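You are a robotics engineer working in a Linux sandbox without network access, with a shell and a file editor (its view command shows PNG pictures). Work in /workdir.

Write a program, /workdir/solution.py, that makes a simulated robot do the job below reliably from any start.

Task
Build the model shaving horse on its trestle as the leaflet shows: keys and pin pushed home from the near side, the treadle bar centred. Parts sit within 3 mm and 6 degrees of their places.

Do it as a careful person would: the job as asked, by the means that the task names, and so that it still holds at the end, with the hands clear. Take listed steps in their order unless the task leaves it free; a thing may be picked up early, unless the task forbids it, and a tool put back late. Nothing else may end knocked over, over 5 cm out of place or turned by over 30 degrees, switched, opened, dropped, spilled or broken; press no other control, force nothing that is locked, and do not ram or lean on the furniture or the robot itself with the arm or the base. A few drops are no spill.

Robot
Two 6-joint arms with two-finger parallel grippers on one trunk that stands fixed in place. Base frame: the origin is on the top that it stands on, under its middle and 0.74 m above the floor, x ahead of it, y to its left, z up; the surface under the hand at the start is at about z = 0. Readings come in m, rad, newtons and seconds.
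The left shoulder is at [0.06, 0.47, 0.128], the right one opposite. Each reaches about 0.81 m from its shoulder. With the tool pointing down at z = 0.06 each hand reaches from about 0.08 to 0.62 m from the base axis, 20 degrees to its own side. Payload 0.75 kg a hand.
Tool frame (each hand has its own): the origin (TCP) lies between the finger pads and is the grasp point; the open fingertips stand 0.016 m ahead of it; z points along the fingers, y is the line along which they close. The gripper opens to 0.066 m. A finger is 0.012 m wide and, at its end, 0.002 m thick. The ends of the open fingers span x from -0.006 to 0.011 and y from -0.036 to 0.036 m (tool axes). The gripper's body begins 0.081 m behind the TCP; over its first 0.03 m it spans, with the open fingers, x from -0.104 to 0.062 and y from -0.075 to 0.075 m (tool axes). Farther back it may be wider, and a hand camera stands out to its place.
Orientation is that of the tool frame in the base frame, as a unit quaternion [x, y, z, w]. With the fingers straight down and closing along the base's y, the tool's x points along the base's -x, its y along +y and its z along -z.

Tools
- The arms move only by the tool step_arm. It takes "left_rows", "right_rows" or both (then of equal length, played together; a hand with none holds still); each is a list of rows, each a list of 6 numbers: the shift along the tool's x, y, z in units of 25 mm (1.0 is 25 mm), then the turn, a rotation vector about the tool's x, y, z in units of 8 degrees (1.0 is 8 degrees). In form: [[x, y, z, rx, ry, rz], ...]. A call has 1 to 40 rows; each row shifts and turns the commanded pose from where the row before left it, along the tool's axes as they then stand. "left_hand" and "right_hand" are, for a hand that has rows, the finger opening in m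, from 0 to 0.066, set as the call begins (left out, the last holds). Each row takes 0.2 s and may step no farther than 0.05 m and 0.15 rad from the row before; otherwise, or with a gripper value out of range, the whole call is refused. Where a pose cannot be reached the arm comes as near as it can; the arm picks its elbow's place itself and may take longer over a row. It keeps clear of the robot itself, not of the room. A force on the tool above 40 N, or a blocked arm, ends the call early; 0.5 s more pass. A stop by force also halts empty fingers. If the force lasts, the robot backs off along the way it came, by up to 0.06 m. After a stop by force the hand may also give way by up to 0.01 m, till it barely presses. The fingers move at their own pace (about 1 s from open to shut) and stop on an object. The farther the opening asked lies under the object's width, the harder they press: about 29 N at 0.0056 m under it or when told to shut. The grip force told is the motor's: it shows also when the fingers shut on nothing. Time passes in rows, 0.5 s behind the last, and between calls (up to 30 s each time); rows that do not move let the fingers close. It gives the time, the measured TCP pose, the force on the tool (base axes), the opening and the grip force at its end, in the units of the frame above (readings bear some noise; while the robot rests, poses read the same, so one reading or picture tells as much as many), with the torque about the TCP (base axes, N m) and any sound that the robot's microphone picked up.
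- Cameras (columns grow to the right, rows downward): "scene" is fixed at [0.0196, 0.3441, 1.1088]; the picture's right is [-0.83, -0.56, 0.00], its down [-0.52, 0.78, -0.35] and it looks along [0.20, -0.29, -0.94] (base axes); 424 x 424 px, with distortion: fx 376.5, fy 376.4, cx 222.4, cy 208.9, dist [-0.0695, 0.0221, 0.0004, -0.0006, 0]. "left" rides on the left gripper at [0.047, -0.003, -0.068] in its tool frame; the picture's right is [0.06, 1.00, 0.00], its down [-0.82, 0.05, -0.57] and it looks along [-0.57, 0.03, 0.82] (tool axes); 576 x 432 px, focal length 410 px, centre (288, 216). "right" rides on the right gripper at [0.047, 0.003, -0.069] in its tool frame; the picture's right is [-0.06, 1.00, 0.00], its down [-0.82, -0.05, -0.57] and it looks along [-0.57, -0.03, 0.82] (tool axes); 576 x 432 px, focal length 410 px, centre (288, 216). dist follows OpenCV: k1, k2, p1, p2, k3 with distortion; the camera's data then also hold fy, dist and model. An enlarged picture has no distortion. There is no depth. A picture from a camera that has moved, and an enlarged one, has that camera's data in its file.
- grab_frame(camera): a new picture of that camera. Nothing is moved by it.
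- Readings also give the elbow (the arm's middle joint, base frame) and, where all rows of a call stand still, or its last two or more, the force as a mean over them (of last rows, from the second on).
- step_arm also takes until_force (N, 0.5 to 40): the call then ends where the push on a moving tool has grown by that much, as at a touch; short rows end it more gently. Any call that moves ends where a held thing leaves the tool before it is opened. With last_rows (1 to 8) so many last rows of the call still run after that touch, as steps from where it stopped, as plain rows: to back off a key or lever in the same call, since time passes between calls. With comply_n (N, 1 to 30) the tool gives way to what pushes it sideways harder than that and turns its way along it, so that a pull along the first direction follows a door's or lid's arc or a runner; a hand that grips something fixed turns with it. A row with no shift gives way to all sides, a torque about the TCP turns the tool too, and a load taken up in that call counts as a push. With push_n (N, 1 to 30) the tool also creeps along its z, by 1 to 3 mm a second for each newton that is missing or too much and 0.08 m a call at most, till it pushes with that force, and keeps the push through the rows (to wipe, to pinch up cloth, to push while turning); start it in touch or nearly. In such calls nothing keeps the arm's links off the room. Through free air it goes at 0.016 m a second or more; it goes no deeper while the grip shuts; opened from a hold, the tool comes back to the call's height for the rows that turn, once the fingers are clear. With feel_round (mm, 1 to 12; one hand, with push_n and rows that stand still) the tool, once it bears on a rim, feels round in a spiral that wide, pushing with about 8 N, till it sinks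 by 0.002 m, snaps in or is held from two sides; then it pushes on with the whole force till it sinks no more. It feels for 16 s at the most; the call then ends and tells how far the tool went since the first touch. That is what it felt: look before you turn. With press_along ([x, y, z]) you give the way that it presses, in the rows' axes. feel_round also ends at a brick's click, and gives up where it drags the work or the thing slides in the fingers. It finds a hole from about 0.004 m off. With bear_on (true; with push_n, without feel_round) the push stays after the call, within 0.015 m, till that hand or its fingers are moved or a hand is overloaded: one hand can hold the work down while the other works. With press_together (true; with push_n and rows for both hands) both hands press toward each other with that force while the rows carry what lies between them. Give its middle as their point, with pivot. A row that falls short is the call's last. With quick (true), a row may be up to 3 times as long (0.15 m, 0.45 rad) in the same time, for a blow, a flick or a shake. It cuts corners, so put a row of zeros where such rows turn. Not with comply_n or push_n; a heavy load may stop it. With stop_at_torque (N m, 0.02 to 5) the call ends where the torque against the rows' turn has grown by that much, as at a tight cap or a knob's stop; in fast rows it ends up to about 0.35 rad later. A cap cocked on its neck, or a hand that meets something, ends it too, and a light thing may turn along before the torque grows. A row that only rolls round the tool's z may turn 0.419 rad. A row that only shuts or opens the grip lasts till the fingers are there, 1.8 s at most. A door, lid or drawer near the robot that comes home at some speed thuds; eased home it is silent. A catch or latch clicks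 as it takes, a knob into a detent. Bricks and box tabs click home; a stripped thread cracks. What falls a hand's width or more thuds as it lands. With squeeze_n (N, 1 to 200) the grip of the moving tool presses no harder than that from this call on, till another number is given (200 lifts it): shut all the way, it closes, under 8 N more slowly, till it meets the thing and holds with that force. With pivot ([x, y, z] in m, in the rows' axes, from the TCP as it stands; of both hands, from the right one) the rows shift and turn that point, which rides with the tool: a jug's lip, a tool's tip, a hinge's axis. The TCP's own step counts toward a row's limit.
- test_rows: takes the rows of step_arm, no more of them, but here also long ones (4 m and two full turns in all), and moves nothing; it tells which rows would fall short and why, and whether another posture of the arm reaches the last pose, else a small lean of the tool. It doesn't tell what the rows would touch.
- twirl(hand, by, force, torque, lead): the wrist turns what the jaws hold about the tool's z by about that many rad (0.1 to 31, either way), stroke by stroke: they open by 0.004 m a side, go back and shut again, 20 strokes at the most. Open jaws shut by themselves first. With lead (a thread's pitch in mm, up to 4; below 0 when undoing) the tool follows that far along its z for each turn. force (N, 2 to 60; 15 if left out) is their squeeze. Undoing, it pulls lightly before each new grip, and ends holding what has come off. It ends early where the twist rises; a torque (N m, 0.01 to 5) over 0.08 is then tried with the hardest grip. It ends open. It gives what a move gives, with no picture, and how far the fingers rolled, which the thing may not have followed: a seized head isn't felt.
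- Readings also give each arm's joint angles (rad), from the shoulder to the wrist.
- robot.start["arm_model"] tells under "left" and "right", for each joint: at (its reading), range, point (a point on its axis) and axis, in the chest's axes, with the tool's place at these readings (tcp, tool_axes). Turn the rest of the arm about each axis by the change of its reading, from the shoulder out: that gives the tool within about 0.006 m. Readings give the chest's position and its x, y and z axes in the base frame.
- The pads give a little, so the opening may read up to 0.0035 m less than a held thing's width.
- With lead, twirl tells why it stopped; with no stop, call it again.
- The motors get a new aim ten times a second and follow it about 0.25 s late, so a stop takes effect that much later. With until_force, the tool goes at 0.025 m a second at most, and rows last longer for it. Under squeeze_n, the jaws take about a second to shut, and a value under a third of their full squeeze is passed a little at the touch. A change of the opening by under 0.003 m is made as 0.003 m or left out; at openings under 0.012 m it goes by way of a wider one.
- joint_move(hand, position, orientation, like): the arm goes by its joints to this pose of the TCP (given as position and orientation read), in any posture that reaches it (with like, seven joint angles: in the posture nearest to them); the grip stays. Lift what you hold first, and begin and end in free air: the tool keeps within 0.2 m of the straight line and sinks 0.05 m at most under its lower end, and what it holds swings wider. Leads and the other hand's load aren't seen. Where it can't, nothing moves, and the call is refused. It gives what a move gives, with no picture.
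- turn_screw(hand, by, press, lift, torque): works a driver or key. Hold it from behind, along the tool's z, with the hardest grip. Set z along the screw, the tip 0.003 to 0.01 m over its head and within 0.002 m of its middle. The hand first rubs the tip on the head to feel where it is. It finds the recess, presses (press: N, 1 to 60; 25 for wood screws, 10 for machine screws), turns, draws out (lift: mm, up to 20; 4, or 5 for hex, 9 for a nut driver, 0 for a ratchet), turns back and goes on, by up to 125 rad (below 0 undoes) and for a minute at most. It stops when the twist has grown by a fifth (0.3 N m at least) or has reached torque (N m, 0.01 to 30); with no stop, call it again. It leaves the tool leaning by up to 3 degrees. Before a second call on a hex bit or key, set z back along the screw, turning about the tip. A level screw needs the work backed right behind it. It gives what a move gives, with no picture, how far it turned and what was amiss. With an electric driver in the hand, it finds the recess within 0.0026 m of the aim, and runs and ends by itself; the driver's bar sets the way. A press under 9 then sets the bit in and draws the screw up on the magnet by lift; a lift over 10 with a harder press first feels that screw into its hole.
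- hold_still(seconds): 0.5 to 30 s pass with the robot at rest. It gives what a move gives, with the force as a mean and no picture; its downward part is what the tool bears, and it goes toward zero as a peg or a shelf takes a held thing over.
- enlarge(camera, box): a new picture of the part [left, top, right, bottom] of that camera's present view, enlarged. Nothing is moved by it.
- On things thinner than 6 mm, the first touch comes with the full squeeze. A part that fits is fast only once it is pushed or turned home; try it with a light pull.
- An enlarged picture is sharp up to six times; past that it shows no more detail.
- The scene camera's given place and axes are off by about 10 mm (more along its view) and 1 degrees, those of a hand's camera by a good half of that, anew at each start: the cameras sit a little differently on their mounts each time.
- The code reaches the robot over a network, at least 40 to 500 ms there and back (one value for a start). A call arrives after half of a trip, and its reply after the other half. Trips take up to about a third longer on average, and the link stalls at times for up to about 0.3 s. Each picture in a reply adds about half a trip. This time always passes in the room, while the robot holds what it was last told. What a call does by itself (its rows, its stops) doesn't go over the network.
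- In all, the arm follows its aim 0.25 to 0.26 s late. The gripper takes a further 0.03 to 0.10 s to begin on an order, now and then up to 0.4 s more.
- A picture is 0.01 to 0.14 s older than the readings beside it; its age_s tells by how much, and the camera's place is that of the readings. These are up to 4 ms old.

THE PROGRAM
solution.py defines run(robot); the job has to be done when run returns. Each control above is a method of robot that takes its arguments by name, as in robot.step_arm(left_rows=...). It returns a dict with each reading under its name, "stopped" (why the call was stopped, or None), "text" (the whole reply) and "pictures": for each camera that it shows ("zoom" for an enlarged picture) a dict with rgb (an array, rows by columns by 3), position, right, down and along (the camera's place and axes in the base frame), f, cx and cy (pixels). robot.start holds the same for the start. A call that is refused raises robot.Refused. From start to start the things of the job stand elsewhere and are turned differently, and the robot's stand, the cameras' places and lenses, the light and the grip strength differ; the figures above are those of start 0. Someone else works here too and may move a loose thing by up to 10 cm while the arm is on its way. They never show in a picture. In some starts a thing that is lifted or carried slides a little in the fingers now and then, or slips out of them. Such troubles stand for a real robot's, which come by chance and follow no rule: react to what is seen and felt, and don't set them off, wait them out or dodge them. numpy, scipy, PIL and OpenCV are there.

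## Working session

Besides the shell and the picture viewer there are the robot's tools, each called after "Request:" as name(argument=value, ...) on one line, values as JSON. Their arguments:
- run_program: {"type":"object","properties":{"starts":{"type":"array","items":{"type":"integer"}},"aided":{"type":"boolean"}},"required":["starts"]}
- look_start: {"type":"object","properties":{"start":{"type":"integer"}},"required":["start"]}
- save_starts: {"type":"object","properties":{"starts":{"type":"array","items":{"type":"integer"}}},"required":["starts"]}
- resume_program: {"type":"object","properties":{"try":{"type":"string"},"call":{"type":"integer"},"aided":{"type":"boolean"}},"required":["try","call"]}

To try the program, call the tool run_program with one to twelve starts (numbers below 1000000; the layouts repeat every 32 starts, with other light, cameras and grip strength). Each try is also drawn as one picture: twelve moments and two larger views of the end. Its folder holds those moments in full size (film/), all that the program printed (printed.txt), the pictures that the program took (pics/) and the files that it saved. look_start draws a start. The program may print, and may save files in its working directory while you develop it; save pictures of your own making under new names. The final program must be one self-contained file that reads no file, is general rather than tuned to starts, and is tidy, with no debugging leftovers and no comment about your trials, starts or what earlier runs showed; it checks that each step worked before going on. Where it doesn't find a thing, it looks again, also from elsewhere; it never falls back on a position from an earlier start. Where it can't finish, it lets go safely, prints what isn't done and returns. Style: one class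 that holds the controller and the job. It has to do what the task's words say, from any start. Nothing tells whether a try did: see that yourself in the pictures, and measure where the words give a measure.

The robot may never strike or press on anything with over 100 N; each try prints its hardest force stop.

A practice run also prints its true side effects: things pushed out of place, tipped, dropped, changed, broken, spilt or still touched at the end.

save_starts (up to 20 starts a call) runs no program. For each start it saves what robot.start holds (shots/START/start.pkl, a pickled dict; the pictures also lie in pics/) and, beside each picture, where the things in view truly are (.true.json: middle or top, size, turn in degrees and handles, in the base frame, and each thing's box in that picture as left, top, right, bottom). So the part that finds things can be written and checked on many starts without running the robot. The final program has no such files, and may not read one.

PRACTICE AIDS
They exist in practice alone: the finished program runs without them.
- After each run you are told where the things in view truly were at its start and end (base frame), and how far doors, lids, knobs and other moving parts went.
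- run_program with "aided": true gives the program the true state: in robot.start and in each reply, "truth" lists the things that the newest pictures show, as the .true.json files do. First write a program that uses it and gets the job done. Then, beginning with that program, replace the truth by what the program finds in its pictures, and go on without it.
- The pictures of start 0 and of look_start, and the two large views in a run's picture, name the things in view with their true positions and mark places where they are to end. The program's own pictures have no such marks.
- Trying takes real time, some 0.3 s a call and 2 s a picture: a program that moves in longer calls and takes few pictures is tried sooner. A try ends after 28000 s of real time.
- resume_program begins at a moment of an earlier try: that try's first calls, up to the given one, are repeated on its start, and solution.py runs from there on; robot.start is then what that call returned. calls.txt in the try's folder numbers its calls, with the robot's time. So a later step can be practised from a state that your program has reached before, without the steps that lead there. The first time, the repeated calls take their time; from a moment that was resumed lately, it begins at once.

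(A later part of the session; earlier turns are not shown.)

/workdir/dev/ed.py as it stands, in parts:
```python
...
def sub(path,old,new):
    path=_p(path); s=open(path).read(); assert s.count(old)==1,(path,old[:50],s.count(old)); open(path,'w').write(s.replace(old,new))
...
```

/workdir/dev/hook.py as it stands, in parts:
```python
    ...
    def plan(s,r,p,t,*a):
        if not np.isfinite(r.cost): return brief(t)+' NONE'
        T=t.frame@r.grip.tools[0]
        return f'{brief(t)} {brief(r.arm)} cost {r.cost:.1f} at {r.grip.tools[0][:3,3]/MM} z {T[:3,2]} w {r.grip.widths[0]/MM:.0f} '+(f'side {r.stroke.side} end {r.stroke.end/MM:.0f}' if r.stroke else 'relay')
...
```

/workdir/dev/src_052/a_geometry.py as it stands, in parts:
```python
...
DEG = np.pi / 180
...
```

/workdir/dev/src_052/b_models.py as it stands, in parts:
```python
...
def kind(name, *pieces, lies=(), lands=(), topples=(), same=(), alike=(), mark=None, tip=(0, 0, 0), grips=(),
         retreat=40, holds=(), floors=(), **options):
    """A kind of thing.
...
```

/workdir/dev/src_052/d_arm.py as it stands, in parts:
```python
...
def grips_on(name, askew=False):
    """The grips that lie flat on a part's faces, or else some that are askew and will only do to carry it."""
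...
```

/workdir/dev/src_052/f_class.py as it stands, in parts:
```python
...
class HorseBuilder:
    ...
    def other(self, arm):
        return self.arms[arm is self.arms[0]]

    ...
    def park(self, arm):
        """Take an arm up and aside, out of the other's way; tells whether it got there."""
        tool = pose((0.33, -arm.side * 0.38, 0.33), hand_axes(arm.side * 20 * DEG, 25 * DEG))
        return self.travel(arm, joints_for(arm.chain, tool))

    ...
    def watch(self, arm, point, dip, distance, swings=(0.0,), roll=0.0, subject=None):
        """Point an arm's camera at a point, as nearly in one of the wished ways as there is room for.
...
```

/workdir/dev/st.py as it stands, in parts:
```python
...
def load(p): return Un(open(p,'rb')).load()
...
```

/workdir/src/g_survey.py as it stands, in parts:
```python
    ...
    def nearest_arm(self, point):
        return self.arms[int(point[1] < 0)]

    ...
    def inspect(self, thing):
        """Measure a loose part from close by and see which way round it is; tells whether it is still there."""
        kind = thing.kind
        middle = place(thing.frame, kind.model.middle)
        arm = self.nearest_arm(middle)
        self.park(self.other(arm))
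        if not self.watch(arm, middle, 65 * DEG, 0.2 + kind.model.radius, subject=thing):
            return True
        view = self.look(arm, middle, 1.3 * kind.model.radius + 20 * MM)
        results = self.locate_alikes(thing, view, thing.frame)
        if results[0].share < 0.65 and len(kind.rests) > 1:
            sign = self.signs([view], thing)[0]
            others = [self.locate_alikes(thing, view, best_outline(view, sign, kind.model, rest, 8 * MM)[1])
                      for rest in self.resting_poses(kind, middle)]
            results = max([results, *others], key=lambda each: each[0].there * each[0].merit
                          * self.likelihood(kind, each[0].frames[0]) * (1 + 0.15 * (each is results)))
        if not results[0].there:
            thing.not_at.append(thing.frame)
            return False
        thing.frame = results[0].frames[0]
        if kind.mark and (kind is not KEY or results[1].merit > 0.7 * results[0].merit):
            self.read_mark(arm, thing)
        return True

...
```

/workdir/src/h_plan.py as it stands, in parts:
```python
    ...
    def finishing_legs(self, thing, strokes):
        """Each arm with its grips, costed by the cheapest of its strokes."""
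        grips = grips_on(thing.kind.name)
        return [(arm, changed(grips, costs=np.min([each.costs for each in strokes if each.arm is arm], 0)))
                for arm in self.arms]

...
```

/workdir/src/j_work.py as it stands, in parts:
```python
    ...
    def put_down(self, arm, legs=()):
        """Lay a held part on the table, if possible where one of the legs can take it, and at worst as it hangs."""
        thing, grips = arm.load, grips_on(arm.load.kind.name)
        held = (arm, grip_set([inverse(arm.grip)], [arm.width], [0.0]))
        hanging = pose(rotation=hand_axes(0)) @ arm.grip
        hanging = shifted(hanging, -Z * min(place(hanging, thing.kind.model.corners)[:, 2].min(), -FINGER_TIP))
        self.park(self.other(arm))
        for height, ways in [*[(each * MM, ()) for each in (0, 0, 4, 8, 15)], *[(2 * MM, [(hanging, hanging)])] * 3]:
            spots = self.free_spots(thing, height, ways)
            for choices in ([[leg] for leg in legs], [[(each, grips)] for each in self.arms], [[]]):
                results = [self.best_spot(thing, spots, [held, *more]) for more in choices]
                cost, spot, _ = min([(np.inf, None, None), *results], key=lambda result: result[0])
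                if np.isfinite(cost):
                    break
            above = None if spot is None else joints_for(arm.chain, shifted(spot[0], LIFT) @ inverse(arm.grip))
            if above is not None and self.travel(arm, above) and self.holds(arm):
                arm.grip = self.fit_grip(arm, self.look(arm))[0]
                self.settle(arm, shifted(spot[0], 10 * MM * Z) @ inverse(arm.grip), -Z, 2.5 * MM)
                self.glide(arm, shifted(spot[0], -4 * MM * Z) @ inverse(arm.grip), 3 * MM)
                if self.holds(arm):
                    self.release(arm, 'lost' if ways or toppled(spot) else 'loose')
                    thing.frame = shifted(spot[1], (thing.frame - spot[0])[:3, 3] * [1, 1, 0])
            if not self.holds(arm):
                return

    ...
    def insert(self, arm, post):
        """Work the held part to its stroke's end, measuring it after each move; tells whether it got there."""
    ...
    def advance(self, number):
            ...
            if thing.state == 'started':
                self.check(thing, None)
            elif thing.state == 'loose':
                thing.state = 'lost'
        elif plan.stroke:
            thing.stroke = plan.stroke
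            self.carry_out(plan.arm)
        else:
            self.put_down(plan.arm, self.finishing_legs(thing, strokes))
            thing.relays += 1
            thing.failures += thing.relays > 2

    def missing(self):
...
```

```bash
cd /workdir && W=150 ./lg 052_start383 0 3000 '===|< pick False|< insert|check |plan|STOP|put_down|find_trestle' | grep -v "find_depth" | sed -n 1,200p | cut -c1-135 | awk '$1>480' | head -150
```

```text
481 < put_down (18s)
491 find_trestle #64 sh 0.86 [42. 3.8] 78.1 (7s)
492 === checkpoint 492 key
492 plan key:loose@[33. -39.6 0.5] R cost 5.3 at [0. -18.6 12.6] z [0.3 0.2 -0.9] w 8 side 1 end 9 
492 plan key:loose@[39.7 -43.5 0.5] R cost 4.7 at [0. -17. 12.] z [-0.4 0.2 -0.9] w 8 side 1 end 9 
495 plan key:loose@[33. -39.7 0.5] R cost 5.3 at [0. -18.6 12.6] z [0.3 0.2 -0.9] w 8 side 1 end 9 
558 < insert (60s)
564 check key:started@[40.9 -5.7 16.2] depth 10.0 
565 === checkpoint 565 key
583 check key:built@[40. -5.5 16.1] depth 0.8 
584 === checkpoint 584 lever
592 plan lever:loose@[44. 30.5 0.8] L cost 4.1 at [0. 0. 172.] z [-0. 0. -1.] w 14 relay (29s)
607 > put_down L
618 < put_down (25s)
619 === checkpoint 619 lever
625 plan lever:loose@[33.1 9.7 0.] R cost 1.7 at [-5.6 0. 176.3] z [-0.1 0.8 -0.6] w 14 side 1 end 0 
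699 < insert (72s)
705 check lever:built@[41.3 0.4 1.8] depth 0.2 
706 === checkpoint 706 pin
711 plan pin:loose@[19.6 -10.3 1.8] R cost 4.4 at [0. -29.1 6.9] z [-0.1 -0. -1.] w 14 side 1 end 26 
772 < insert (68s)
778 check pin:started@[44.1 -0.2 14.5] depth 25.9 
779 === checkpoint 779 pin
779 plan_onward pin:started@[44.1 -0.2 14.5] R cost 2.0 at [0. -34. 9.7] z [-0.3 0.7 -0.6] w 14 side 1 end 0 
846 < insert (152s)
852 check pin:built@[41.4 0.3 14.6] depth -0.2 
853 === checkpoint 853 treadle bar
858 plan treadle bar:loose@[20. -14.5 1.6] R cost 10.3 at [0. 52.3 12.9] z [0.1 0. -1.] w 9 relay 
874 STOP stopped in row 9 (right hand): the held thing left the tool; the commanded pose is now the Ad one
875 < pick False (11s)
885 find_trestle #150 sh 0.82 [41.7 3.7] 77.7 (11s)
886 === checkpoint 886 treadle bar
895 plan treadle bar:loose@[20.7 -14.5 1.6] R cost 11.1 at [0. -52.3 12.9] z [-0.1 -0. -1.] w 9 relay (8s)
910 > put_down R
920 < put_down (11s)
921 === checkpoint 921 treadle bar
924 plan treadle bar:loose@[23.4 -7.2 0.4] L cost 4.5 at [0. 60.5 11.3] z [0.2 -0.5 -0.9] w 9 side -1 end 0 
995 < insert (73s)
1001 check treadle bar:started@[41.3 0.4 4.4] depth -1.8 
1002 === checkpoint 1002 treadle bar
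1002 plan_onward treadle bar:started@[41.3 0.4 4.4] L cost 1.3 at [0. 59.2 9.1] z [0.4 -0.3 -0.8] w 9 side -1 end 0 (7s)
1031 < insert (10s)
1037 check treadle bar:started@[41.3 0.2 4.3] depth -1.9 
1038 === checkpoint 1038 treadle bar
1038 plan_onward treadle bar:started@[41.3 0.2 4.3] L cost 1.3 at [0. 59.2 -9.1] z [0.4 -0.3 -0.8] w 9 side -1 end 0 
1066 < insert (13s)
1072 SWING check 0.3 
1072 check treadle bar:built@[41.1 0.3 4.4] depth 0.0 
1073 === checkpoint 1073 head
1078 plan head:loose@[39.5 -26. 0.1] R cost 7.0 at [-7.5 0. 17.1] z [-0.5 -0.2 -0.9] w 48 side 1 end 0 
1130 < insert (40s)
1136 check head:built@[41.4 1.5 16.7] depth -0.1 
1137 === checkpoint 1137 key
1142 plan key:loose@[39.7 -43.5 0.5] R cost 13.5 at [0. -22. 13.] z [-0.1 0. -1.] w 8 relay 
1159 > put_down R
1169 < put_down (11s)
1170 === checkpoint 1170 key
1179 plan key:loose@[27.8 -37.5 0.4] R cost 6.4 at [-11.3 -26.5 0.] z [-0.4 -0.3 -0.9] w 13 side 1 end 15 
1196 > put_down R
1206 < put_down (8s)
1207 === checkpoint 1207 key
1210 plan key:loose@[28. -28.6 0.4] R cost 6.5 at [-11.3 -26.5 0.] z [-0.5 0.1 -0.9] w 13 side 1 end 15 
1227 > put_down R
1237 < put_down (9s)
1238 === checkpoint 1238 key
1241 plan key:loose@[38.1 -47.3 0.4] R cost 6.5 at [-11.3 -26.5 0.] z [-0.2 -0.5 -0.9] w 13 side 1 end 15 
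1258 > put_down R
1268 < put_down (10s)
1269 === checkpoint 1269 key
1272 plan key:loose@[30.9 -33.5 0.4] R cost 6.5 at [-11.3 -26.5 0.] z [-0.4 0.2 -0.9] w 13 side 1 end 15 
1289 > put_down R
1299 < put_down (10s)
1300 === checkpoint 1300 key
1303 plan key:loose@[36.9 -46.9 0.4] R cost 6.4 at [-11.3 -26.5 0.] z [-0.2 -0.4 -0.9] w 13 side 1 end 15 
1320 > put_down R
1330 < put_down (8s)
1331 === checkpoint 1331 key
1334 plan key:loose@[30.2 -47.5 0.4] R cost 6.5 at [-11.3 -26.5 0.] z [-0.4 -0.2 -0.9] w 13 side 1 end 15 
1351 > put_down R
1361 < put_down (9s)
1362 === checkpoint 1362 key
1365 plan key:loose@[40.5 -49.2 0.4] R cost 6.5 at [-11.3 -26.5 0.] z [-0.1 -0.5 -0.9] w 13 side 1 end 15 
1430 < insert (67s)
1436 check key:started@[42.6 -0.2 19.4] depth 16.5 
1437 === checkpoint 1437 key
1459 check key:started@[41.9 -0. 19.3] depth 9.7 
1469 find_trestle #242 sh 0.82 [41.8 3.6] 77.7 (9s)
1470 === checkpoint 1470 key
1492 check key:built@[41. 0.2 19.4] depth 0.0 
1493 === checkpoint 1493 seat
1496 plan seat:loose@[43.4 -35.7 -0.] R cost 6.6 at [0. 3.4 19.6] z [-0.3 0. -1.] w 58 relay (15s)
1510 > put_down R
1520 < put_down (18s)
1521 === checkpoint 1521 seat
1524 plan seat:loose@[17.5 -2.4 0.] L cost 2.4 at [0. 3.4 19.6] z [-0.2 0.1 -1.] w 58 side 1 end 0 
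1556 < insert False (17s)
1557 > put_down L
1569 < put_down (26s)
1577 find_trestle #256 sh 0.79 [41.9 3.6] 77.7 (7s)
1578 === checkpoint 1578 seat
1583 plan seat:loose@[52.9 48.6 0.] L cost 1.8 at [0. 0. 20.] z [-0. -0. -1.] w 58 side 1 end 0 
1628 < insert (35s)
1634 check seat:built@[44.7 16.3 10.7] depth 0.5 
1635 === checkpoint 1635 pad
1640 plan pad:loose@[26. 4.1 0.] L cost 1.8 at [0. 0. 20.5] z [-0. -0. -1.] w 54 side 1 end 0 
1656 STOP stopped in row 13 (left hand): the held thing left the tool; the commanded pose is now the Ad one
1660 === checkpoint 1660 pad
1670 === checkpoint 1670 pad
1775 plan pad:loose@[38.9 22.7 0.6] NONE 
1775 plan_drag L cost 3.0 shift [-5. 0. 0.] at [37.4 22.1 3.] z [0.3 0.1 -1.] (38s)
1780 === checkpoint 1780 pad
1886 plan pad:loose@[38.7 22.9 0.8] L cost 18.6 at [0.1 19.3 22.4] z [0.3 -0.3 -0.9] w 57 relay 
1902 > put_down L
1912 < put_down (21s)
1913 === checkpoint 1913 pad
1916 plan pad:loose@[52.4 47.7 0.] L cost 1.6 at [0. 0. 20.5] z [-0. 0. -1.] w 54 side 1 end 0 
1966 < insert (42s)
1972 check pad:built@[44.7 16.2 12.1] depth 0.2 
1978 check key:started@[39.4 -11.7 16.2] depth 9.3 (8s)
1981 check key:started@[40. -5.7 16.2] depth 2.1 
1984 check pin:built@[41.6 0. 14.6] depth 0.3 
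1987 SWING check -0.7 
1987 check treadle bar:built@[41.1 0.2 4.3] depth -0.0 
1992 check key:built@[41.1 0.2 19.4] depth 0.4 (7s)
1995 check pad:built@[44.7 16.3 12.1] depth 0.1 
1996 === checkpoint 1996 key
2016 check key:built@[38.5 -11.4 16.2] depth -0.1 
2017 === checkpoint 2017 key
2031 check key:built@[39.8 -5.6 16.1] depth 0.5 
2034 check key:built@[38.5 -11.4 16.2] depth 0.1 
2038 check key:built@[39.7 -5.6 16.1] depth 0.1 (6s)
2042 check pin:built@[41.5 0.1 14.6] depth -0.2 (6s)
2045 SWING check -0.9 
2045 check treadle bar:built@[41.1 0.2 4.3] depth 0.3 
2050 check key:built@[41.1 0.2 19.4] depth 0.4 (8s)
2053 check pad:built@[44.7 16.3 12.1] depth 0.2 
```

```bash
cd /workdir && W=190 ./lg 052_start383 1179 1400 | grep -vE "glide|approach|locate" | head -60; grep -c . /dev/null; for r in runs/05[012]_* runs/049_*; do [ -f $r/log.txt ] && echo -n "$(basename $r):$(grep -c 'well_held False' $r/log.txt) "; done
```

```text
1179 < inspect 
1179 plan key:loose@[27.8 -37.5 0.4] R cost 6.4 at [-11.3 -26.5 0.] z [-0.4 -0.3 -0.9] w 13 side 1 end 15 
1179 > pick R key:loose@[27.8 -37.5 0.4]
1194 squeeze gap 13.3 
1196 < pick (11s)
1196 well_held False [-3.9 -3. 0.1][-0.1 0.4 -1.4] 
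1196 > put_down R
1202 > release R loose
1206 < release 
1206 < put_down (8s)
1207 === checkpoint 1207 key
1207 > inspect key:loose@[28. -28.6 0.4]
1210 < inspect 
1210 plan key:loose@[28. -28.6 0.4] R cost 6.5 at [-11.3 -26.5 0.] z [-0.5 0.1 -0.9] w 13 side 1 end 15 
1210 > pick R key:loose@[28. -28.6 0.4]
1225 squeeze gap 13.3 
1227 fit_grip sh 0.26 gain 0.26 gap 13.3 [1.1 0.8 0.4][-0.5 0.5 0.4]#204 
1227 < pick (12s)
1227 well_held False [-4.8 -3. -0.4][-0.1 0.2 -0.6] 
1227 > put_down R
1230 fit_grip sh 0.61 gain 0.14 gap 13.3 [0. 0.7 -0.1][-0.5 -0.1 0.5]#205 
1233 > release R loose
1237 < release 
1237 < put_down (9s)
1238 === checkpoint 1238 key
1238 > inspect key:loose@[38.1 -47.4 0.4]
1241 < inspect 
1241 plan key:loose@[38.1 -47.3 0.4] R cost 6.5 at [-11.3 -26.5 0.] z [-0.2 -0.5 -0.9] w 13 side 1 end 15 
1241 > pick R key:loose@[38.1 -47.3 0.4]
1256 squeeze gap 13.3 
1258 fit_grip sh 0.81 gain 0.23 gap 13.3 [0.8 0.5 -0.8][-0.4 0.1 0.6]#210 
1258 < pick (11s)
1258 well_held False [-3.8 -2.7 -0.1][-1.2 0.5 -0.4] 
1258 > put_down R
1261 fit_grip sh 0.87 gain 0.17 gap 13.3 [0. 0.3 -0.3][-0.3 -0.2 0.6]#211 
1264 > release R loose
1268 < release 
1268 < put_down (10s)
1269 === checkpoint 1269 key
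1269 > inspect key:loose@[30.9 -33.5 0.4]
1272 < inspect 
1272 plan key:loose@[30.9 -33.5 0.4] R cost 6.5 at [-11.3 -26.5 0.] z [-0.4 0.2 -0.9] w 13 side 1 end 15 
1272 > pick R key:loose@[30.9 -33.5 0.4]
1287 squeeze gap 13.3 
1289 fit_grip sh 0.25 gain 0.33 gap 13.3 [2.6 0.9 0.6][-0.6 0.9 0.5]#216 
1289 < pick (11s)
1289 well_held False [-4.6 -4.8 -0.4][-0.4 0.3 -1.1] 
1289 > put_down R
1292 fit_grip sh 0.62 gain 0.11 gap 13.3 [-0. 0.5 0.][-0.4 -0.1 0.5]#217 
1295 > release R loose
1299 < release 
1299 < put_down (10s)
1300 === checkpoint 1300 key
1300 > inspect key:loose@[37. -46.8 0.4]
1303 < inspect 
1303 plan key:loose@[36.9 -46.9 0.4] R cost 6.4 at [-11.3 -26.5 0.] z [-0.2 -0.4 -0.9] w 13 side 1 end 15 
1303 > pick R key:loose@[36.9 -46.9 0.4]
1318 squeeze gap 13.3 
1320 < pick (11s)
1320 well_held False [-3.8 -3. 0.2][0. 0.3 -1.] 
0
051_start323:0 051_start324:0 051_start331:0 051_start334:2 051_start336:0 051_start338:0 051_start341:0 051_start344:0 051_start346:2 051_start348:4 051_start350:4 051_start351:5 052_start352:0 052_start353:2 052_start354:0 052_start367:0 052_start370:0 052_start376:0 052_start378:0 052_start381:1 052_start383:10 052_start408:0 049_start281:0 049_start287:1 049_start290:2 049_start293:2 049_start297:0 049_start319:0 049_start335877:2 049_start410655:5 
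```

```bash
cd /workdir && python3 - <<'E'
import sys; sys.path.insert(0,'dev')
from ed import *
sub('j_work','''            self.put_down(plan.arm, self.finishing_legs(thing, strokes))
            thing.relays += 1
            thing.failures += thing.relays > 2
''','''            self.put_down(plan.arm, self.finishing_legs(thing, strokes))
''')
sub('j_work','''        thing, grips = arm.load, grips_on(arm.load.kind.name)
        held = ''','''        thing, grips = arm.load, grips_on(arm.load.kind.name)
        thing.relays += 1
        thing.failures += thing.relays > 2
        held = ''')
sub('g_survey','''        arm = self.nearest_arm(middle)
        self.park(self.other(arm))
        if not self.watch(arm, middle, 65 * DEG, 0.2''','''        arm, dip = self.nearest_arm(middle), (65, 80, 52)[len(thing.not_at) % 3] * DEG
        self.park(self.other(arm))
        if not self.watch(arm, middle, dip, 0.2''')
E
grep -n "relays" src/*.py; awk 'length>120' src/*.py; grep -n "    def watch" -A26 src/f_class.py; ./mk.sh "tmax=4500,fails=25"; cp -r src dev/src_054
```

```text
src/f_class.py:12:        self.things = [Record(kind=each, frame=None, state='loose', failures=0, relays=0, drags=0, pinches=0, not_at=[])
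src/j_work.py:101:        thing.relays += 1
src/j_work.py:102:        thing.failures += thing.relays > 2
297:    def watch(self, arm, point, dip, distance, swings=(0.0,), roll=0.0, subject=None):
298-        """Point an arm's camera at a point, as nearly in one of the wished ways as there is room for.
299-
300-        Swings are headings, counted from the arm's own toward the point. Only the subject may stand in the way.
301-        """
302-        offsets = np.array(list(itertools.product(np.arange(-60, 61, 20) * DEG, np.arange(-30, 31, 10) * DEG,
303-                                                  distance * np.array([0, -0.15, 0.15, 0.35]), CAMERA_ROLLS)))
304-        grid = np.concatenate([offsets + [self.heading(arm, point) + swing, dip, distance, roll] for swing in swings])
305-        numbers, cameras, postures = self.viewpoints(arm, point, grid, self.balls(self.other(arm)))
306-        costs = np.abs(offsets[numbers % len(offsets)]) @ [0.4, 1, 1 / distance, 0.12]
307-        for model, frame in self.solids([subject]) if subject else ():
308-            costs += thickness(model, frame, point, cameras[:, :3, 3]) > 0
309-        return any(self.travel(arm, postures[k], WIDE_OPEN) for k in np.argsort(costs)[:3])
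310-
311-    @staticmethod
312-    def heading(arm, point):
313-        return np.arctan2(*(point - arm.drawn.base[:3, 3])[1::-1])
```

Request:
run_program(starts=[632,623,610,637,639,612,618,628,631,614], aided=true)

```text
start 632: the program ran to its end; ended at 3446 s after 1464 calls; force stops 0; side effects: none; picture: runs/054_start632/film.png
truly, at the start (base frame, m): model trestle middle [0.29, 0.052, 0.064], turned -93.0 degrees; cherry riser middle [0.123, 0.343, 0.045], turned -35.0 degrees; cherry riser middle [0.487, 0.09, 0.045], turned -101.0 degrees; slotted bridge middle [0.537, 0.364, 0.01], turned -98.0 degrees; maple lever middle [0.34, 0.337, 0.105], turned -90.0 degrees; walnut horse head middle [0.357, -0.331, 0.011], turned -139.0 degrees; brass pivot pin middle [0.197, -0.199, 0.016], turned -75.0 degrees; walnut treadle bar middle [0.211, -0.238, 0.016], turned -75.0 degrees; tapered walnut key middle [0.222, -0.279, 0.017], turned -75.0 degrees; tapered walnut key middle [0.226, -0.319, 0.005], turned 19.0 degrees; tapered walnut key middle [0.201, -0.433, 0.005], turned 138.0 degrees; cherry seat board middle [0.085, -0.248, 0.007], turned 21.0 degrees; green leather seat pad middle [0.152, 0.102, 0.008], turned -42.0 degrees; pin rest middle [0.222, -0.279, 0.007], turned -75.0 degrees; leaflet middle [0.534, -0.243, 0.133], turned -87.0 degrees; slotted block middle [0.34, 0.397, 0.012], turned -90.0 degrees
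truly, at the end (base frame, m): model trestle middle [0.29, 0.052, 0.064], turned -93.0 degrees; cherry riser middle [0.295, 0.146, 0.136], turned -93.0 degrees; cherry riser middle [0.298, 0.206, 0.137], turned -92.0 degrees; slotted bridge middle [0.294, 0.121, 0.147], turned -93.0 degrees; maple lever middle [0.292, 0.086, 0.116], turned -93.0 degrees; walnut horse head middle [0.292, 0.073, 0.178], turned -93.0 degrees; brass pivot pin middle [0.288, 0.086, 0.146], turned -93.0 degrees; walnut treadle bar middle [0.292, 0.087, 0.044], turned -93.0 degrees; tapered walnut key middle [0.295, 0.145, 0.162], turned -93.0 degrees; tapered walnut key middle [0.293, 0.085, 0.194], turned -93.0 degrees; tapered walnut key middle [0.299, 0.206, 0.163], turned -93.0 degrees; cherry seat board middle [0.285, -0.078, 0.114], turned 87.0 degrees; green leather seat pad middle [0.284, -0.078, 0.129], turned 88.0 degrees; slotted block middle [0.34, 0.397, 0.012], turned -91.0 degrees; leaflet middle [0.534, -0.243, 0.133], turned -87.0 degrees; pin rest middle [0.222, -0.278, 0.007], turned -73.0 degrees
truly, parts that move: tan card box inner wall turns from 90 (shut) to 0 (open) degrees: -0 at the start, -0 to -0 on the way, -0 at the end; tan card box left front ear turns from 90 (shut) to 0 (open) degrees: -0 at the start, -0 to -0 on the way, -0 at the end
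The shaving horse is built.

start 623: the program ran to its end; ended at 2882 s after 1342 calls; force stops 0; side effects: none; picture: runs/054_start623/film.png
truly, at the start (base frame, m): model trestle middle [0.339, 0.026, 0.064], turned -89.0 degrees; cherry riser middle [0.608, 0.395, 0.045], turned -28.0 degrees; cherry riser middle [0.376, 0.283, 0.045], turned 39.0 degrees; slotted bridge middle [0.24, 0.371, 0.01], turned -90.0 degrees; maple lever middle [0.455, 0.313, 0.105], turned -92.0 degrees; walnut horse head middle [0.474, -0.029, 0.011], turned -174.0 degrees; brass pivot pin middle [0.363, -0.225, 0.016], turned -91.0 degrees; walnut treadle bar middle [0.365, -0.267, 0.016], turned -91.0 degrees; tapered walnut key middle [0.468, -0.201, 0.005], turned -86.0 degrees; tapered walnut key middle [0.364, -0.351, 0.017], turned -91.0 degrees; tapered walnut key middle [0.262, -0.378, 0.005], turned -139.0 degrees; cherry seat board middle [0.264, -0.505, 0.007], turned 105.0 degrees; green leather seat pad middle [0.553, 0.168, 0.008], turned -83.0 degrees; pin rest middle [0.365, -0.309, 0.007], turned -91.0 degrees; slotted block middle [0.457, 0.373, 0.012], turned -92.0 degrees; leaflet middle [0.643, -0.176, 0.133], turned -89.0 degrees
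truly, at the end (base frame, m): model trestle middle [0.339, 0.026, 0.064], turned -89.0 degrees; cherry riser middle [0.338, 0.18, 0.137], turned -89.0 degrees; cherry riser middle [0.338, 0.121, 0.136], turned -90.0 degrees; slotted bridge middle [0.338, 0.095, 0.147], turned -90.0 degrees; maple lever middle [0.339, 0.061, 0.116], turned -90.0 degrees; walnut horse head middle [0.339, 0.047, 0.178], turned -90.0 degrees; brass pivot pin middle [0.335, 0.06, 0.146], turned -89.0 degrees; walnut treadle bar middle [0.337, 0.061, 0.044], turned 90.0 degrees; tapered walnut key middle [0.338, 0.18, 0.163], turned -89.0 degrees; tapered walnut key middle [0.339, 0.06, 0.194], turned -90.0 degrees; tapered walnut key middle [0.339, 0.12, 0.162], turned -90.0 degrees; cherry seat board middle [0.34, -0.104, 0.114], turned 90.0 degrees; green leather seat pad middle [0.34, -0.104, 0.129], turned 90.0 degrees; pin rest middle [0.364, -0.309, 0.007], turned -91.0 degrees; slotted block middle [0.457, 0.373, 0.012], turned -92.0 degrees; paint carton middle [0.319, -0.655, 0.01], turned -86.0 degrees
truly, parts that move: tan card box inner wall turns from 90 (shut) to 0 (open) degrees: -0 at the start, -0 to -0 on the way, -0 at the end; tan card box left front ear turns from 90 (shut) to 0 (open) degrees: -0 at the start, -0 to -0 on the way, -0 at the end; tan card box wall top turns from 90 (shut) to 0 (open) degrees: -0 at the start, -0 to -0 on the way, -0 at the end
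The shaving horse is built.

start 610: the program ran to its end; ended at 2697 s after 1246 calls; force stops 0; side effects: none; picture: runs/054_start610/film.png
truly, at the start (base frame, m): model trestle middle [0.367, 0.035, 0.064], turned -90.0 degrees; cherry riser middle [0.551, 0.147, 0.045], turned -36.0 degrees; cherry riser middle [0.403, 0.314, 0.045], turned 166.0 degrees; slotted bridge middle [0.285, 0.381, 0.01], turned -62.0 degrees; maple lever middle [0.482, 0.32, 0.105], turned -81.0 degrees; walnut horse head middle [0.46, -0.232, 0.011], turned -105.0 degrees; brass pivot pin middle [0.344, -0.215, 0.016], turned -89.0 degrees; walnut treadle bar middle [0.347, -0.257, 0.016], turned -89.0 degrees; tapered walnut key middle [0.156, -0.291, 0.005], turned -89.0 degrees; tapered walnut key middle [0.438, -0.419, 0.005], turned -27.0 degrees; cherry seat board middle [0.44, -0.337, 0.007], turned 100.0 degrees; green leather seat pad middle [0.182, 0.106, 0.008], turned -140.0 degrees; pin rest middle [0.348, -0.299, 0.007], turned -89.0 degrees; leaflet middle [0.635, -0.128, 0.133], turned -90.0 degrees; slotted block middle [0.473, 0.379, 0.012], turned -81.0 degrees
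truly, at the end (base frame, m): model trestle middle [0.367, 0.035, 0.064], turned -90.0 degrees; cherry riser middle [0.367, 0.19, 0.137], turned -90.0 degrees; cherry riser middle [0.367, 0.13, 0.136], turned -90.0 degrees; slotted bridge middle [0.367, 0.105, 0.147], turned -90.0 degrees; maple lever middle [0.367, 0.07, 0.116], turned -90.0 degrees; walnut horse head middle [0.367, 0.056, 0.178], turned -90.0 degrees; brass pivot pin middle [0.363, 0.07, 0.146], turned -90.0 degrees; walnut treadle bar middle [0.367, 0.071, 0.044], turned 90.0 degrees; tapered walnut key middle [0.367, 0.069, 0.194], turned -90.0 degrees; tapered walnut key middle [0.368, 0.189, 0.162], turned -89.0 degrees; tapered walnut key middle [0.368, 0.13, 0.162], turned -90.0 degrees; cherry seat board middle [0.367, -0.095, 0.114], turned 90.0 degrees; green leather seat pad middle [0.367, -0.095, 0.129], turned 89.0 degrees; pin rest middle [0.348, -0.302, 0.007], turned -89.0 degrees; slotted block middle [0.473, 0.379, 0.012], turned -81.0 degrees; paint carton middle [0.319, -0.655, 0.01], turned -86.0 degrees
truly, parts that move: tan card box inner wall turns from 90 (shut) to 0 (open) degrees: -0 at the start, -0 to -0 on the way, -0 at the end; tan card box left front ear turns from 90 (shut) to 0 (open) degrees: -0 at the start, -0 to -0 on the way, -0 at the end; tan card box wall top turns from 90 (shut) to 0 (open) degrees: -0 at the start, -0 to -0 on the way, -0 at the end; tan card box front wall turns from 90 (shut) to 0 (open) degrees: -0 at the start, -0 to -0 on the way, -0 at the end
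The shaving horse is built.

start 637: the program ran to its end; ended at 6483 s after 3279 calls; force stops 0; side effects: none; picture: runs/054_start637/film.png
truly, at the start (base frame, m): model trestle middle [0.328, 0.026, 0.064], turned -96.0 degrees; cherry riser middle [0.154, 0.363, 0.045], turned 90.0 degrees; cherry riser middle [0.538, 0.445, 0.045], turned -16.0 degrees; slotted bridge middle [0.314, 0.389, 0.01], turned -110.0 degrees; maple lever middle [0.447, 0.31, 0.105], turned -90.0 degrees; walnut horse head middle [0.449, -0.256, 0.011], turned 115.0 degrees; brass pivot pin middle [0.329, -0.221, 0.016], turned -90.0 degrees; walnut treadle bar middle [0.332, -0.263, 0.016], turned -90.0 degrees; tapered walnut key middle [0.163, -0.293, 0.005], turned 5.0 degrees; tapered walnut key middle [0.357, -0.343, 0.015], turned 109.0 degrees; tapered walnut key middle [0.248, -0.321, 0.005], turned 152.0 degrees; cherry seat board middle [0.47, -0.375, 0.007], turned 52.0 degrees; green leather seat pad middle [0.138, 0.08, 0.008], turned 54.0 degrees; pin rest middle [0.332, -0.305, 0.007], turned -90.0 degrees; paint carton middle [0.319, -0.655, 0.01], turned -86.0 degrees; tan card box left front ear middle [0.243, -0.666, 0.002], turned to -0.0 degrees (shut 90.0, open 0.0)
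truly, at the end (base frame, m): model trestle middle [0.327, 0.026, 0.064], turned -96.0 degrees; cherry riser middle [0.337, 0.121, 0.136], turned -95.0 degrees; cherry riser middle [0.342, 0.181, 0.136], turned -95.0 degrees; slotted bridge middle [0.334, 0.096, 0.147], turned -95.0 degrees; maple lever middle [0.33, 0.061, 0.116], turned -96.0 degrees; walnut horse head middle [0.33, 0.048, 0.178], turned -96.0 degrees; brass pivot pin middle [0.327, 0.061, 0.146], turned -95.0 degrees; walnut treadle bar middle [0.329, 0.061, 0.044], turned -96.0 degrees; tapered walnut key middle [0.335, 0.121, 0.162], turned -95.0 degrees; tapered walnut key middle [0.331, 0.061, 0.194], turned -95.0 degrees; tapered walnut key middle [0.336, 0.181, 0.164], turned -95.0 degrees; cherry seat board middle [0.314, -0.103, 0.114], turned -95.0 degrees; green leather seat pad middle [0.381, -0.184, 0.021], turned 156.0 degrees; pin rest middle [0.332, -0.306, 0.007], turned -90.0 degrees; slotted block middle [0.447, 0.37, 0.012], turned -90.0 degrees; paint carton middle [0.319, -0.655, 0.01], turned -86.0 degrees
truly, parts that move: tan card box left front ear turns from 90 (shut) to 0 (open) degrees: -0 at the start, -0 to -0 on the way, -0 at the end; tan card box inner wall turns from 90 (shut) to 0 (open) degrees: -0 at the start, -0 to -0 on the way, -0 at the end; tan card box wall top turns from 90 (shut) to 0 (open) degrees: -0 at the start, -0 to -0 on the way, -0 at the end
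Not in place: pad.

start 639: the program ran to its end; ended at 6342 s after 2370 calls; force stops 3, the hardest at 47 N; side effects: none; picture: runs/054_start639/film.png
truly, at the start (base frame, m): model trestle middle [0.421, 0.037, 0.064], turned 79.0 degrees; cherry riser middle [0.219, 0.333, 0.045], turned 49.0 degrees; cherry riser middle [0.573, 0.27, 0.045], turned 39.0 degrees; slotted bridge middle [0.328, 0.41, 0.01], turned -82.0 degrees; maple lever middle [0.439, 0.304, 0.105], turned -83.0 degrees; walnut horse head middle [0.397, -0.26, 0.011], turned -159.0 degrees; brass pivot pin middle [0.197, -0.106, 0.016], turned -88.0 degrees; walnut treadle bar middle [0.202, -0.148, 0.016], turned -88.0 degrees; tapered walnut key middle [0.203, -0.19, 0.017], turned -88.0 degrees; tapered walnut key middle [0.334, -0.397, 0.005], turned 126.0 degrees; tapered walnut key middle [0.452, -0.467, 0.005], turned 61.0 degrees; cherry seat board middle [0.438, -0.356, 0.007], turned -89.0 degrees; green leather seat pad middle [0.261, 0.039, 0.008], turned 8.0 degrees; pin rest middle [0.203, -0.19, 0.007], turned -88.0 degrees; leaflet middle [0.647, -0.175, 0.133], turned -90.0 degrees; slotted block middle [0.432, 0.364, 0.012], turned -83.0 degrees
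truly, at the end (base frame, m): model trestle middle [0.42, 0.037, 0.064], turned 79.0 degrees; cherry riser middle [0.402, -0.056, 0.136], turned 78.0 degrees; cherry riser middle [0.389, -0.114, 0.137], turned 78.0 degrees; slotted bridge middle [0.406, -0.031, 0.147], turned 78.0 degrees; maple lever middle [0.413, 0.003, 0.116], turned 79.0 degrees; walnut horse head middle [0.416, 0.017, 0.178], turned 79.0 degrees; brass pivot pin middle [0.418, 0.002, 0.146], turned 78.0 degrees; walnut treadle bar middle [0.412, 0.003, 0.044], turned 79.0 degrees; tapered walnut key middle [0.402, -0.055, 0.162], turned 78.0 degrees; tapered walnut key middle [0.413, 0.004, 0.194], turned 78.0 degrees; tapered walnut key middle [0.388, -0.114, 0.163], turned 78.0 degrees; cherry seat board middle [0.446, 0.164, 0.114], turned -102.0 degrees; green leather seat pad middle [0.446, 0.165, 0.129], turned 78.0 degrees; slotted block middle [0.43, 0.365, 0.012], turned -84.0 degrees; pin rest middle [0.204, -0.19, 0.007], turned -88.0 degrees; paint carton middle [0.319, -0.655, 0.01], turned -86.0 degrees
truly, parts that move: tan card box inner wall turns from 90 (shut) to 0 (open) degrees: -0 at the start, -0 to -0 on the way, -0 at the end; tan card box wall top turns from 90 (shut) to 0 (open) degrees: -0 at the start, -0 to -0 on the way, -0 at the end; tan card box left front ear turns from 90 (shut) to 0 (open) degrees: -0 at the start, -0 to -0 on the way, -0 at the end

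start 612: the program ran to its end; ended at 3117 s after 1372 calls; force stops 0; side effects: none; picture: runs/054_start612/film.png
truly, at the start (base frame, m): model trestle middle [0.352, 0.024, 0.064], turned -99.0 degrees; cherry riser middle [0.65, 0.325, 0.015], turned -148.0 degrees; cherry riser middle [0.62, 0.449, 0.045], turned 14.0 degrees; slotted bridge middle [0.4, 0.367, 0.01], turned -74.0 degrees; maple lever middle [0.584, 0.208, 0.105], turned -58.0 degrees; walnut horse head middle [0.19, -0.075, 0.011], turned -129.0 degrees; brass pivot pin middle [0.329, -0.221, 0.016], turned -90.0 degrees; walnut treadle bar middle [0.332, -0.263, 0.016], turned -90.0 degrees; tapered walnut key middle [0.389, -0.311, 0.005], turned -14.0 degrees; tapered walnut key middle [0.434, -0.392, 0.005], turned 29.0 degrees; tapered walnut key middle [0.175, -0.391, 0.005], turned 32.0 degrees; cherry seat board middle [0.47, -0.292, 0.007], turned -89.0 degrees; green leather seat pad middle [0.197, 0.374, 0.008], turned 59.0 degrees; slotted block middle [0.553, 0.259, 0.012], turned -58.0 degrees; pin rest middle [0.332, -0.305, 0.007], turned -90.0 degrees; leaflet middle [0.638, -0.165, 0.133], turned -90.0 degrees
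truly, at the end (base frame, m): model trestle middle [0.352, 0.024, 0.064], turned -99.0 degrees; cherry riser middle [0.367, 0.117, 0.136], turned -99.0 degrees; cherry riser middle [0.376, 0.176, 0.138], turned -99.0 degrees; slotted bridge middle [0.363, 0.092, 0.147], turned -99.0 degrees; maple lever middle [0.357, 0.057, 0.116], turned -99.0 degrees; walnut horse head middle [0.355, 0.044, 0.178], turned -99.0 degrees; brass pivot pin middle [0.353, 0.058, 0.146], turned -99.0 degrees; walnut treadle bar middle [0.358, 0.057, 0.044], turned 82.0 degrees; tapered walnut key middle [0.365, 0.117, 0.162], turned -99.0 degrees; tapered walnut key middle [0.377, 0.175, 0.163], turned -99.0 degrees; tapered walnut key middle [0.358, 0.057, 0.194], turned -100.0 degrees; cherry seat board middle [0.331, -0.104, 0.114], turned -99.0 degrees; green leather seat pad middle [0.331, -0.105, 0.129], turned 81.0 degrees; pin rest middle [0.332, -0.305, 0.007], turned -90.0 degrees; slotted block middle [0.553, 0.26, 0.012], turned -58.0 degrees; leaflet middle [0.638, -0.165, 0.133], turned -90.0 degrees
truly, parts that move: tan card box left front ear turns from 90 (shut) to 0 (open) degrees: -0 at the start, -0 to -0 on the way, -0 at the end; tan card box inner wall turns from 90 (shut) to 0 (open) degrees: -0 at the start, -0 to -0 on the way, -0 at the end; tan card box front wall turns from 90 (shut) to 0 (open) degrees: -0 at the start, -0 to -0 on the way, -0 at the end; tan card box wall top turns from 90 (shut) to 0 (open) degrees: -0 at the start, -0 to -0 on the way, -0 at the end
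The shaving horse is built.

start 618: the program ran to its end; ended at 3000 s after 1347 calls; force stops 0; side effects: none; picture: runs/054_start618/film.png
truly, at the start (base frame, m): model trestle middle [0.357, 0.039, 0.064], turned -92.0 degrees; cherry riser middle [0.664, 0.357, 0.045], turned -21.0 degrees; cherry riser middle [0.509, 0.271, 0.045], turned -62.0 degrees; slotted bridge middle [0.313, 0.387, 0.01], turned -81.0 degrees; maple lever middle [0.446, 0.349, 0.105], turned -96.0 degrees; walnut horse head middle [0.462, -0.267, 0.011], turned 126.0 degrees; brass pivot pin middle [0.336, -0.234, 0.016], turned -93.0 degrees; walnut treadle bar middle [0.337, -0.277, 0.016], turned -93.0 degrees; tapered walnut key middle [0.335, -0.318, 0.017], turned -93.0 degrees; tapered walnut key middle [0.144, -0.304, 0.005], turned 134.0 degrees; tapered walnut key middle [0.222, -0.477, 0.005], turned 59.0 degrees; cherry seat board middle [0.441, -0.39, 0.007], turned 88.0 degrees; green leather seat pad middle [0.179, 0.368, 0.008], turned 12.0 degrees; leaflet middle [0.636, -0.184, 0.133], turned -94.0 degrees; pin rest middle [0.335, -0.318, 0.007], turned -93.0 degrees; slotted block middle [0.452, 0.409, 0.012], turned -96.0 degrees
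truly, at the end (base frame, m): model trestle middle [0.357, 0.039, 0.064], turned -92.0 degrees; cherry riser middle [0.361, 0.133, 0.136], turned -93.0 degrees; cherry riser middle [0.364, 0.193, 0.137], turned -92.0 degrees; slotted bridge middle [0.36, 0.108, 0.147], turned -93.0 degrees; walnut horse head middle [0.358, 0.06, 0.178], turned -93.0 degrees; brass pivot pin middle [0.355, 0.073, 0.146], turned -92.0 degrees; walnut treadle bar middle [0.36, 0.075, 0.044], turned 87.0 degrees; tapered walnut key middle [0.365, 0.193, 0.163], turned -92.0 degrees; tapered walnut key middle [0.363, 0.133, 0.162], turned -92.0 degrees; cherry seat board middle [0.352, -0.091, 0.114], turned -92.0 degrees; green leather seat pad middle [0.352, -0.091, 0.129], turned -93.0 degrees; pin rest middle [0.335, -0.318, 0.007], turned -93.0 degrees; slotted block middle [0.451, 0.409, 0.012], turned -96.0 degrees; paint carton middle [0.319, -0.655, 0.01], turned -86.0 degrees; leaflet middle [0.636, -0.184, 0.133], turned -94.0 degrees; tan card box left front ear middle [0.243, -0.666, 0.002], turned to -0.0 degrees (shut 90.0, open 0.0)
truly, parts that move: tan card box inner wall turns from 90 (shut) to 0 (open) degrees: -0 at the start, -0 to -0 on the way, -0 at the end; tan card box wall top turns from 90 (shut) to 0 (open) degrees: -0 at the start, -0 to -0 on the way, -0 at the end; tan card box front wall turns from 90 (shut) to 0 (open) degrees: -0 at the start, -0 to -0 on the way, -0 at the end; tan card box left front ear turns from 90 (shut) to 0 (open) degrees: -0 at the start, -0 to -0 on the way, -0 at the end
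The shaving horse is built.

start 628: the program ran to its end; ended at 3065 s after 1354 calls; force stops 0; side effects: none; picture: runs/054_start628/film.png
truly, at the start (base frame, m): model trestle middle [0.276, -0.027, 0.064], turned -91.0 degrees; cherry riser middle [0.4, -0.013, 0.045], turned -116.0 degrees; cherry riser middle [0.119, 0.177, 0.045], turned -14.0 degrees; slotted bridge middle [0.274, 0.406, 0.01], turned 91.0 degrees; maple lever middle [0.414, 0.286, 0.105], turned -91.0 degrees; walnut horse head middle [0.42, -0.528, 0.011], turned -158.0 degrees; brass pivot pin middle [0.164, -0.28, 0.016], turned -54.0 degrees; walnut treadle bar middle [0.191, -0.312, 0.016], turned -54.0 degrees; tapered walnut key middle [0.423, -0.303, 0.005], turned -97.0 degrees; tapered walnut key middle [0.33, -0.46, 0.005], turned 43.0 degrees; cherry seat board middle [0.428, -0.388, 0.007], turned -1.0 degrees; green leather seat pad middle [0.51, 0.105, 0.008], turned 4.0 degrees; leaflet middle [0.585, -0.21, 0.133], turned -93.0 degrees; pin rest middle [0.215, -0.346, 0.007], turned -54.0 degrees; slotted block middle [0.415, 0.346, 0.012], turned -91.0 degrees
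truly, at the end (base frame, m): model trestle middle [0.276, -0.027, 0.064], turned -91.0 degrees; cherry riser middle [0.278, 0.128, 0.137], turned -91.0 degrees; cherry riser middle [0.277, 0.068, 0.136], turned -91.0 degrees; slotted bridge middle [0.277, 0.042, 0.147], turned -91.0 degrees; maple lever middle [0.276, 0.008, 0.116], turned -91.0 degrees; walnut horse head middle [0.276, -0.006, 0.178], turned -91.0 degrees; brass pivot pin middle [0.273, 0.007, 0.146], turned -91.0 degrees; walnut treadle bar middle [0.276, 0.009, 0.044], turned -91.0 degrees; tapered walnut key middle [0.277, 0.006, 0.194], turned -90.0 degrees; tapered walnut key middle [0.276, 0.067, 0.162], turned -91.0 degrees; tapered walnut key middle [0.279, 0.127, 0.163], turned -90.0 degrees; cherry seat board middle [0.275, -0.157, 0.114], turned 89.0 degrees; green leather seat pad middle [0.275, -0.157, 0.129], turned 90.0 degrees; slotted block middle [0.415, 0.346, 0.012], turned -91.0 degrees; pin rest middle [0.215, -0.347, 0.007], turned -54.0 degrees; leaflet middle [0.585, -0.21, 0.133], turned -93.0 degrees
truly, parts that move: tan card box inner wall turns from 90 (shut) to 0 (open) degrees: -0 at the start, -0 to -0 on the way, -0 at the end; tan card box left front ear turns from 90 (shut) to 0 (open) degrees: -0 at the start, -0 to -0 on the way, -0 at the end; tan card box wall top turns from 90 (shut) to 0 (open) degrees: -0 at the start, -0 to -0 on the way, -0 at the end
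The shaving horse is built.

start 631: the program ran to its end; ended at 2803 s after 1322 calls; force stops 0; side effects: none; picture: runs/054_start631/film.png
truly, at the start (base frame, m): model trestle middle [0.389, 0.025, 0.064], turned -86.0 degrees; cherry riser middle [0.612, 0.388, 0.045], turned 63.0 degrees; cherry riser middle [0.395, 0.359, 0.045], turned 5.0 degrees; slotted bridge middle [0.326, 0.396, 0.01], turned -96.0 degrees; maple lever middle [0.464, 0.297, 0.105], turned -86.0 degrees; walnut horse head middle [0.244, 0.002, 0.011], turned -88.0 degrees; brass pivot pin middle [0.373, -0.263, 0.016], turned -102.0 degrees; walnut treadle bar middle [0.367, -0.304, 0.016], turned -102.0 degrees; tapered walnut key middle [0.358, -0.345, 0.017], turned -102.0 degrees; tapered walnut key middle [0.184, -0.346, 0.005], turned -28.0 degrees; cherry seat board middle [0.574, -0.453, 0.007], turned 26.0 degrees; green leather seat pad middle [0.183, 0.197, 0.008], turned -16.0 degrees; pin rest middle [0.358, -0.345, 0.007], turned -102.0 degrees; slotted block middle [0.46, 0.357, 0.012], turned -86.0 degrees; leaflet middle [0.652, -0.142, 0.133], turned -90.0 degrees
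truly, at the end (base frame, m): model trestle middle [0.389, 0.025, 0.064], turned -86.0 degrees; cherry riser middle [0.382, 0.119, 0.136], turned -86.0 degrees; cherry riser middle [0.378, 0.179, 0.138], turned -86.0 degrees; slotted bridge middle [0.384, 0.094, 0.147], turned -86.0 degrees; maple lever middle [0.386, 0.06, 0.116], turned -86.0 degrees; walnut horse head middle [0.387, 0.046, 0.178], turned -86.0 degrees; brass pivot pin middle [0.382, 0.059, 0.146], turned -85.0 degrees; walnut treadle bar middle [0.385, 0.06, 0.044], turned -86.0 degrees; tapered walnut key middle [0.381, 0.119, 0.162], turned -86.0 degrees; tapered walnut key middle [0.387, 0.059, 0.194], turned -87.0 degrees; tapered walnut key middle [0.379, 0.179, 0.163], turned -86.0 degrees; cherry seat board middle [0.398, -0.104, 0.114], turned 94.0 degrees; green leather seat pad middle [0.398, -0.104, 0.129], turned 94.0 degrees; pin rest middle [0.357, -0.347, 0.007], turned -102.0 degrees; slotted block middle [0.46, 0.357, 0.012], turned -86.0 degrees; paint carton middle [0.319, -0.655, 0.01], turned -86.0 degrees
truly, parts that move: tan card box left front ear turns from 90 (shut) to 0 (open) degrees: -0 at the start, -0 to -0 on the way, -0 at the end; tan card box inner wall turns from 90 (shut) to 0 (open) degrees: -0 at the start, -0 to -0 on the way, -0 at the end; tan card box wall top turns from 90 (shut) to 0 (open) degrees: -0 at the start, -0 to -0 on the way, -0 at the end
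The shaving horse is built.

start 614: the program ran to its end; ended at 3231 s after 1364 calls; force stops 0; side effects: none; picture: runs/054_start614/film.png
truly, at the start (base frame, m): model trestle middle [0.402, 0.037, 0.064], turned -90.0 degrees; cherry riser middle [0.64, 0.337, 0.045], turned -1.0 degrees; cherry riser middle [0.253, 0.144, 0.045], turned -135.0 degrees; slotted bridge middle [0.282, 0.439, 0.01], turned -53.0 degrees; maple lever middle [0.433, 0.324, 0.105], turned -93.0 degrees; walnut horse head middle [0.257, -0.155, 0.011], turned -164.0 degrees; brass pivot pin middle [0.32, -0.231, 0.016], turned -86.0 degrees; walnut treadle bar middle [0.327, -0.272, 0.016], turned -86.0 degrees; tapered walnut key middle [0.162, -0.313, 0.005], turned 90.0 degrees; tapered walnut key middle [0.445, -0.23, 0.005], turned -22.0 degrees; tapered walnut key middle [0.399, -0.444, 0.005], turned -126.0 degrees; cherry seat board middle [0.484, -0.418, 0.007], turned -12.0 degrees; green leather seat pad middle [0.147, 0.164, 0.008], turned 162.0 degrees; slotted block middle [0.436, 0.384, 0.012], turned -93.0 degrees; pin rest middle [0.33, -0.314, 0.007], turned -86.0 degrees; leaflet middle [0.647, -0.104, 0.133], turned -90.0 degrees
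truly, at the end (base frame, m): model trestle middle [0.402, 0.037, 0.064], turned -90.0 degrees; cherry riser middle [0.402, 0.132, 0.136], turned -90.0 degrees; cherry riser middle [0.401, 0.191, 0.137], turned -90.0 degrees; slotted bridge middle [0.402, 0.106, 0.147], turned -89.0 degrees; maple lever middle [0.402, 0.072, 0.116], turned -90.0 degrees; walnut horse head middle [0.402, 0.058, 0.178], turned -90.0 degrees; brass pivot pin middle [0.399, 0.071, 0.146], turned -89.0 degrees; walnut treadle bar middle [0.401, 0.072, 0.044], turned -89.0 degrees; tapered walnut key middle [0.403, 0.071, 0.194], turned -90.0 degrees; tapered walnut key middle [0.402, 0.191, 0.163], turned -89.0 degrees; tapered walnut key middle [0.403, 0.131, 0.162], turned -90.0 degrees; cherry seat board middle [0.403, -0.093, 0.114], turned -90.0 degrees; green leather seat pad middle [0.404, -0.093, 0.129], turned -90.0 degrees; pin rest middle [0.33, -0.314, 0.007], turned -85.0 degrees; slotted block middle [0.435, 0.385, 0.012], turned -94.0 degrees; tan card box inner wall middle [0.127, -0.612, 0.002], turned to -0.0 degrees (shut 90.0, open 0.0)
truly, parts that move: tan card box left front ear turns from 90 (shut) to 0 (open) degrees: -0 at the start, -0 to -0 on the way, -0 at the end; tan card box inner wall turns from 90 (shut) to 0 (open) degrees: -0 at the start, -0 to -0 on the way, -0 at the end; tan card box wall top turns from 90 (shut) to 0 (open) degrees: -0 at the start, -0 to -0 on the way, -0 at the end
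The shaving horse is built.
```

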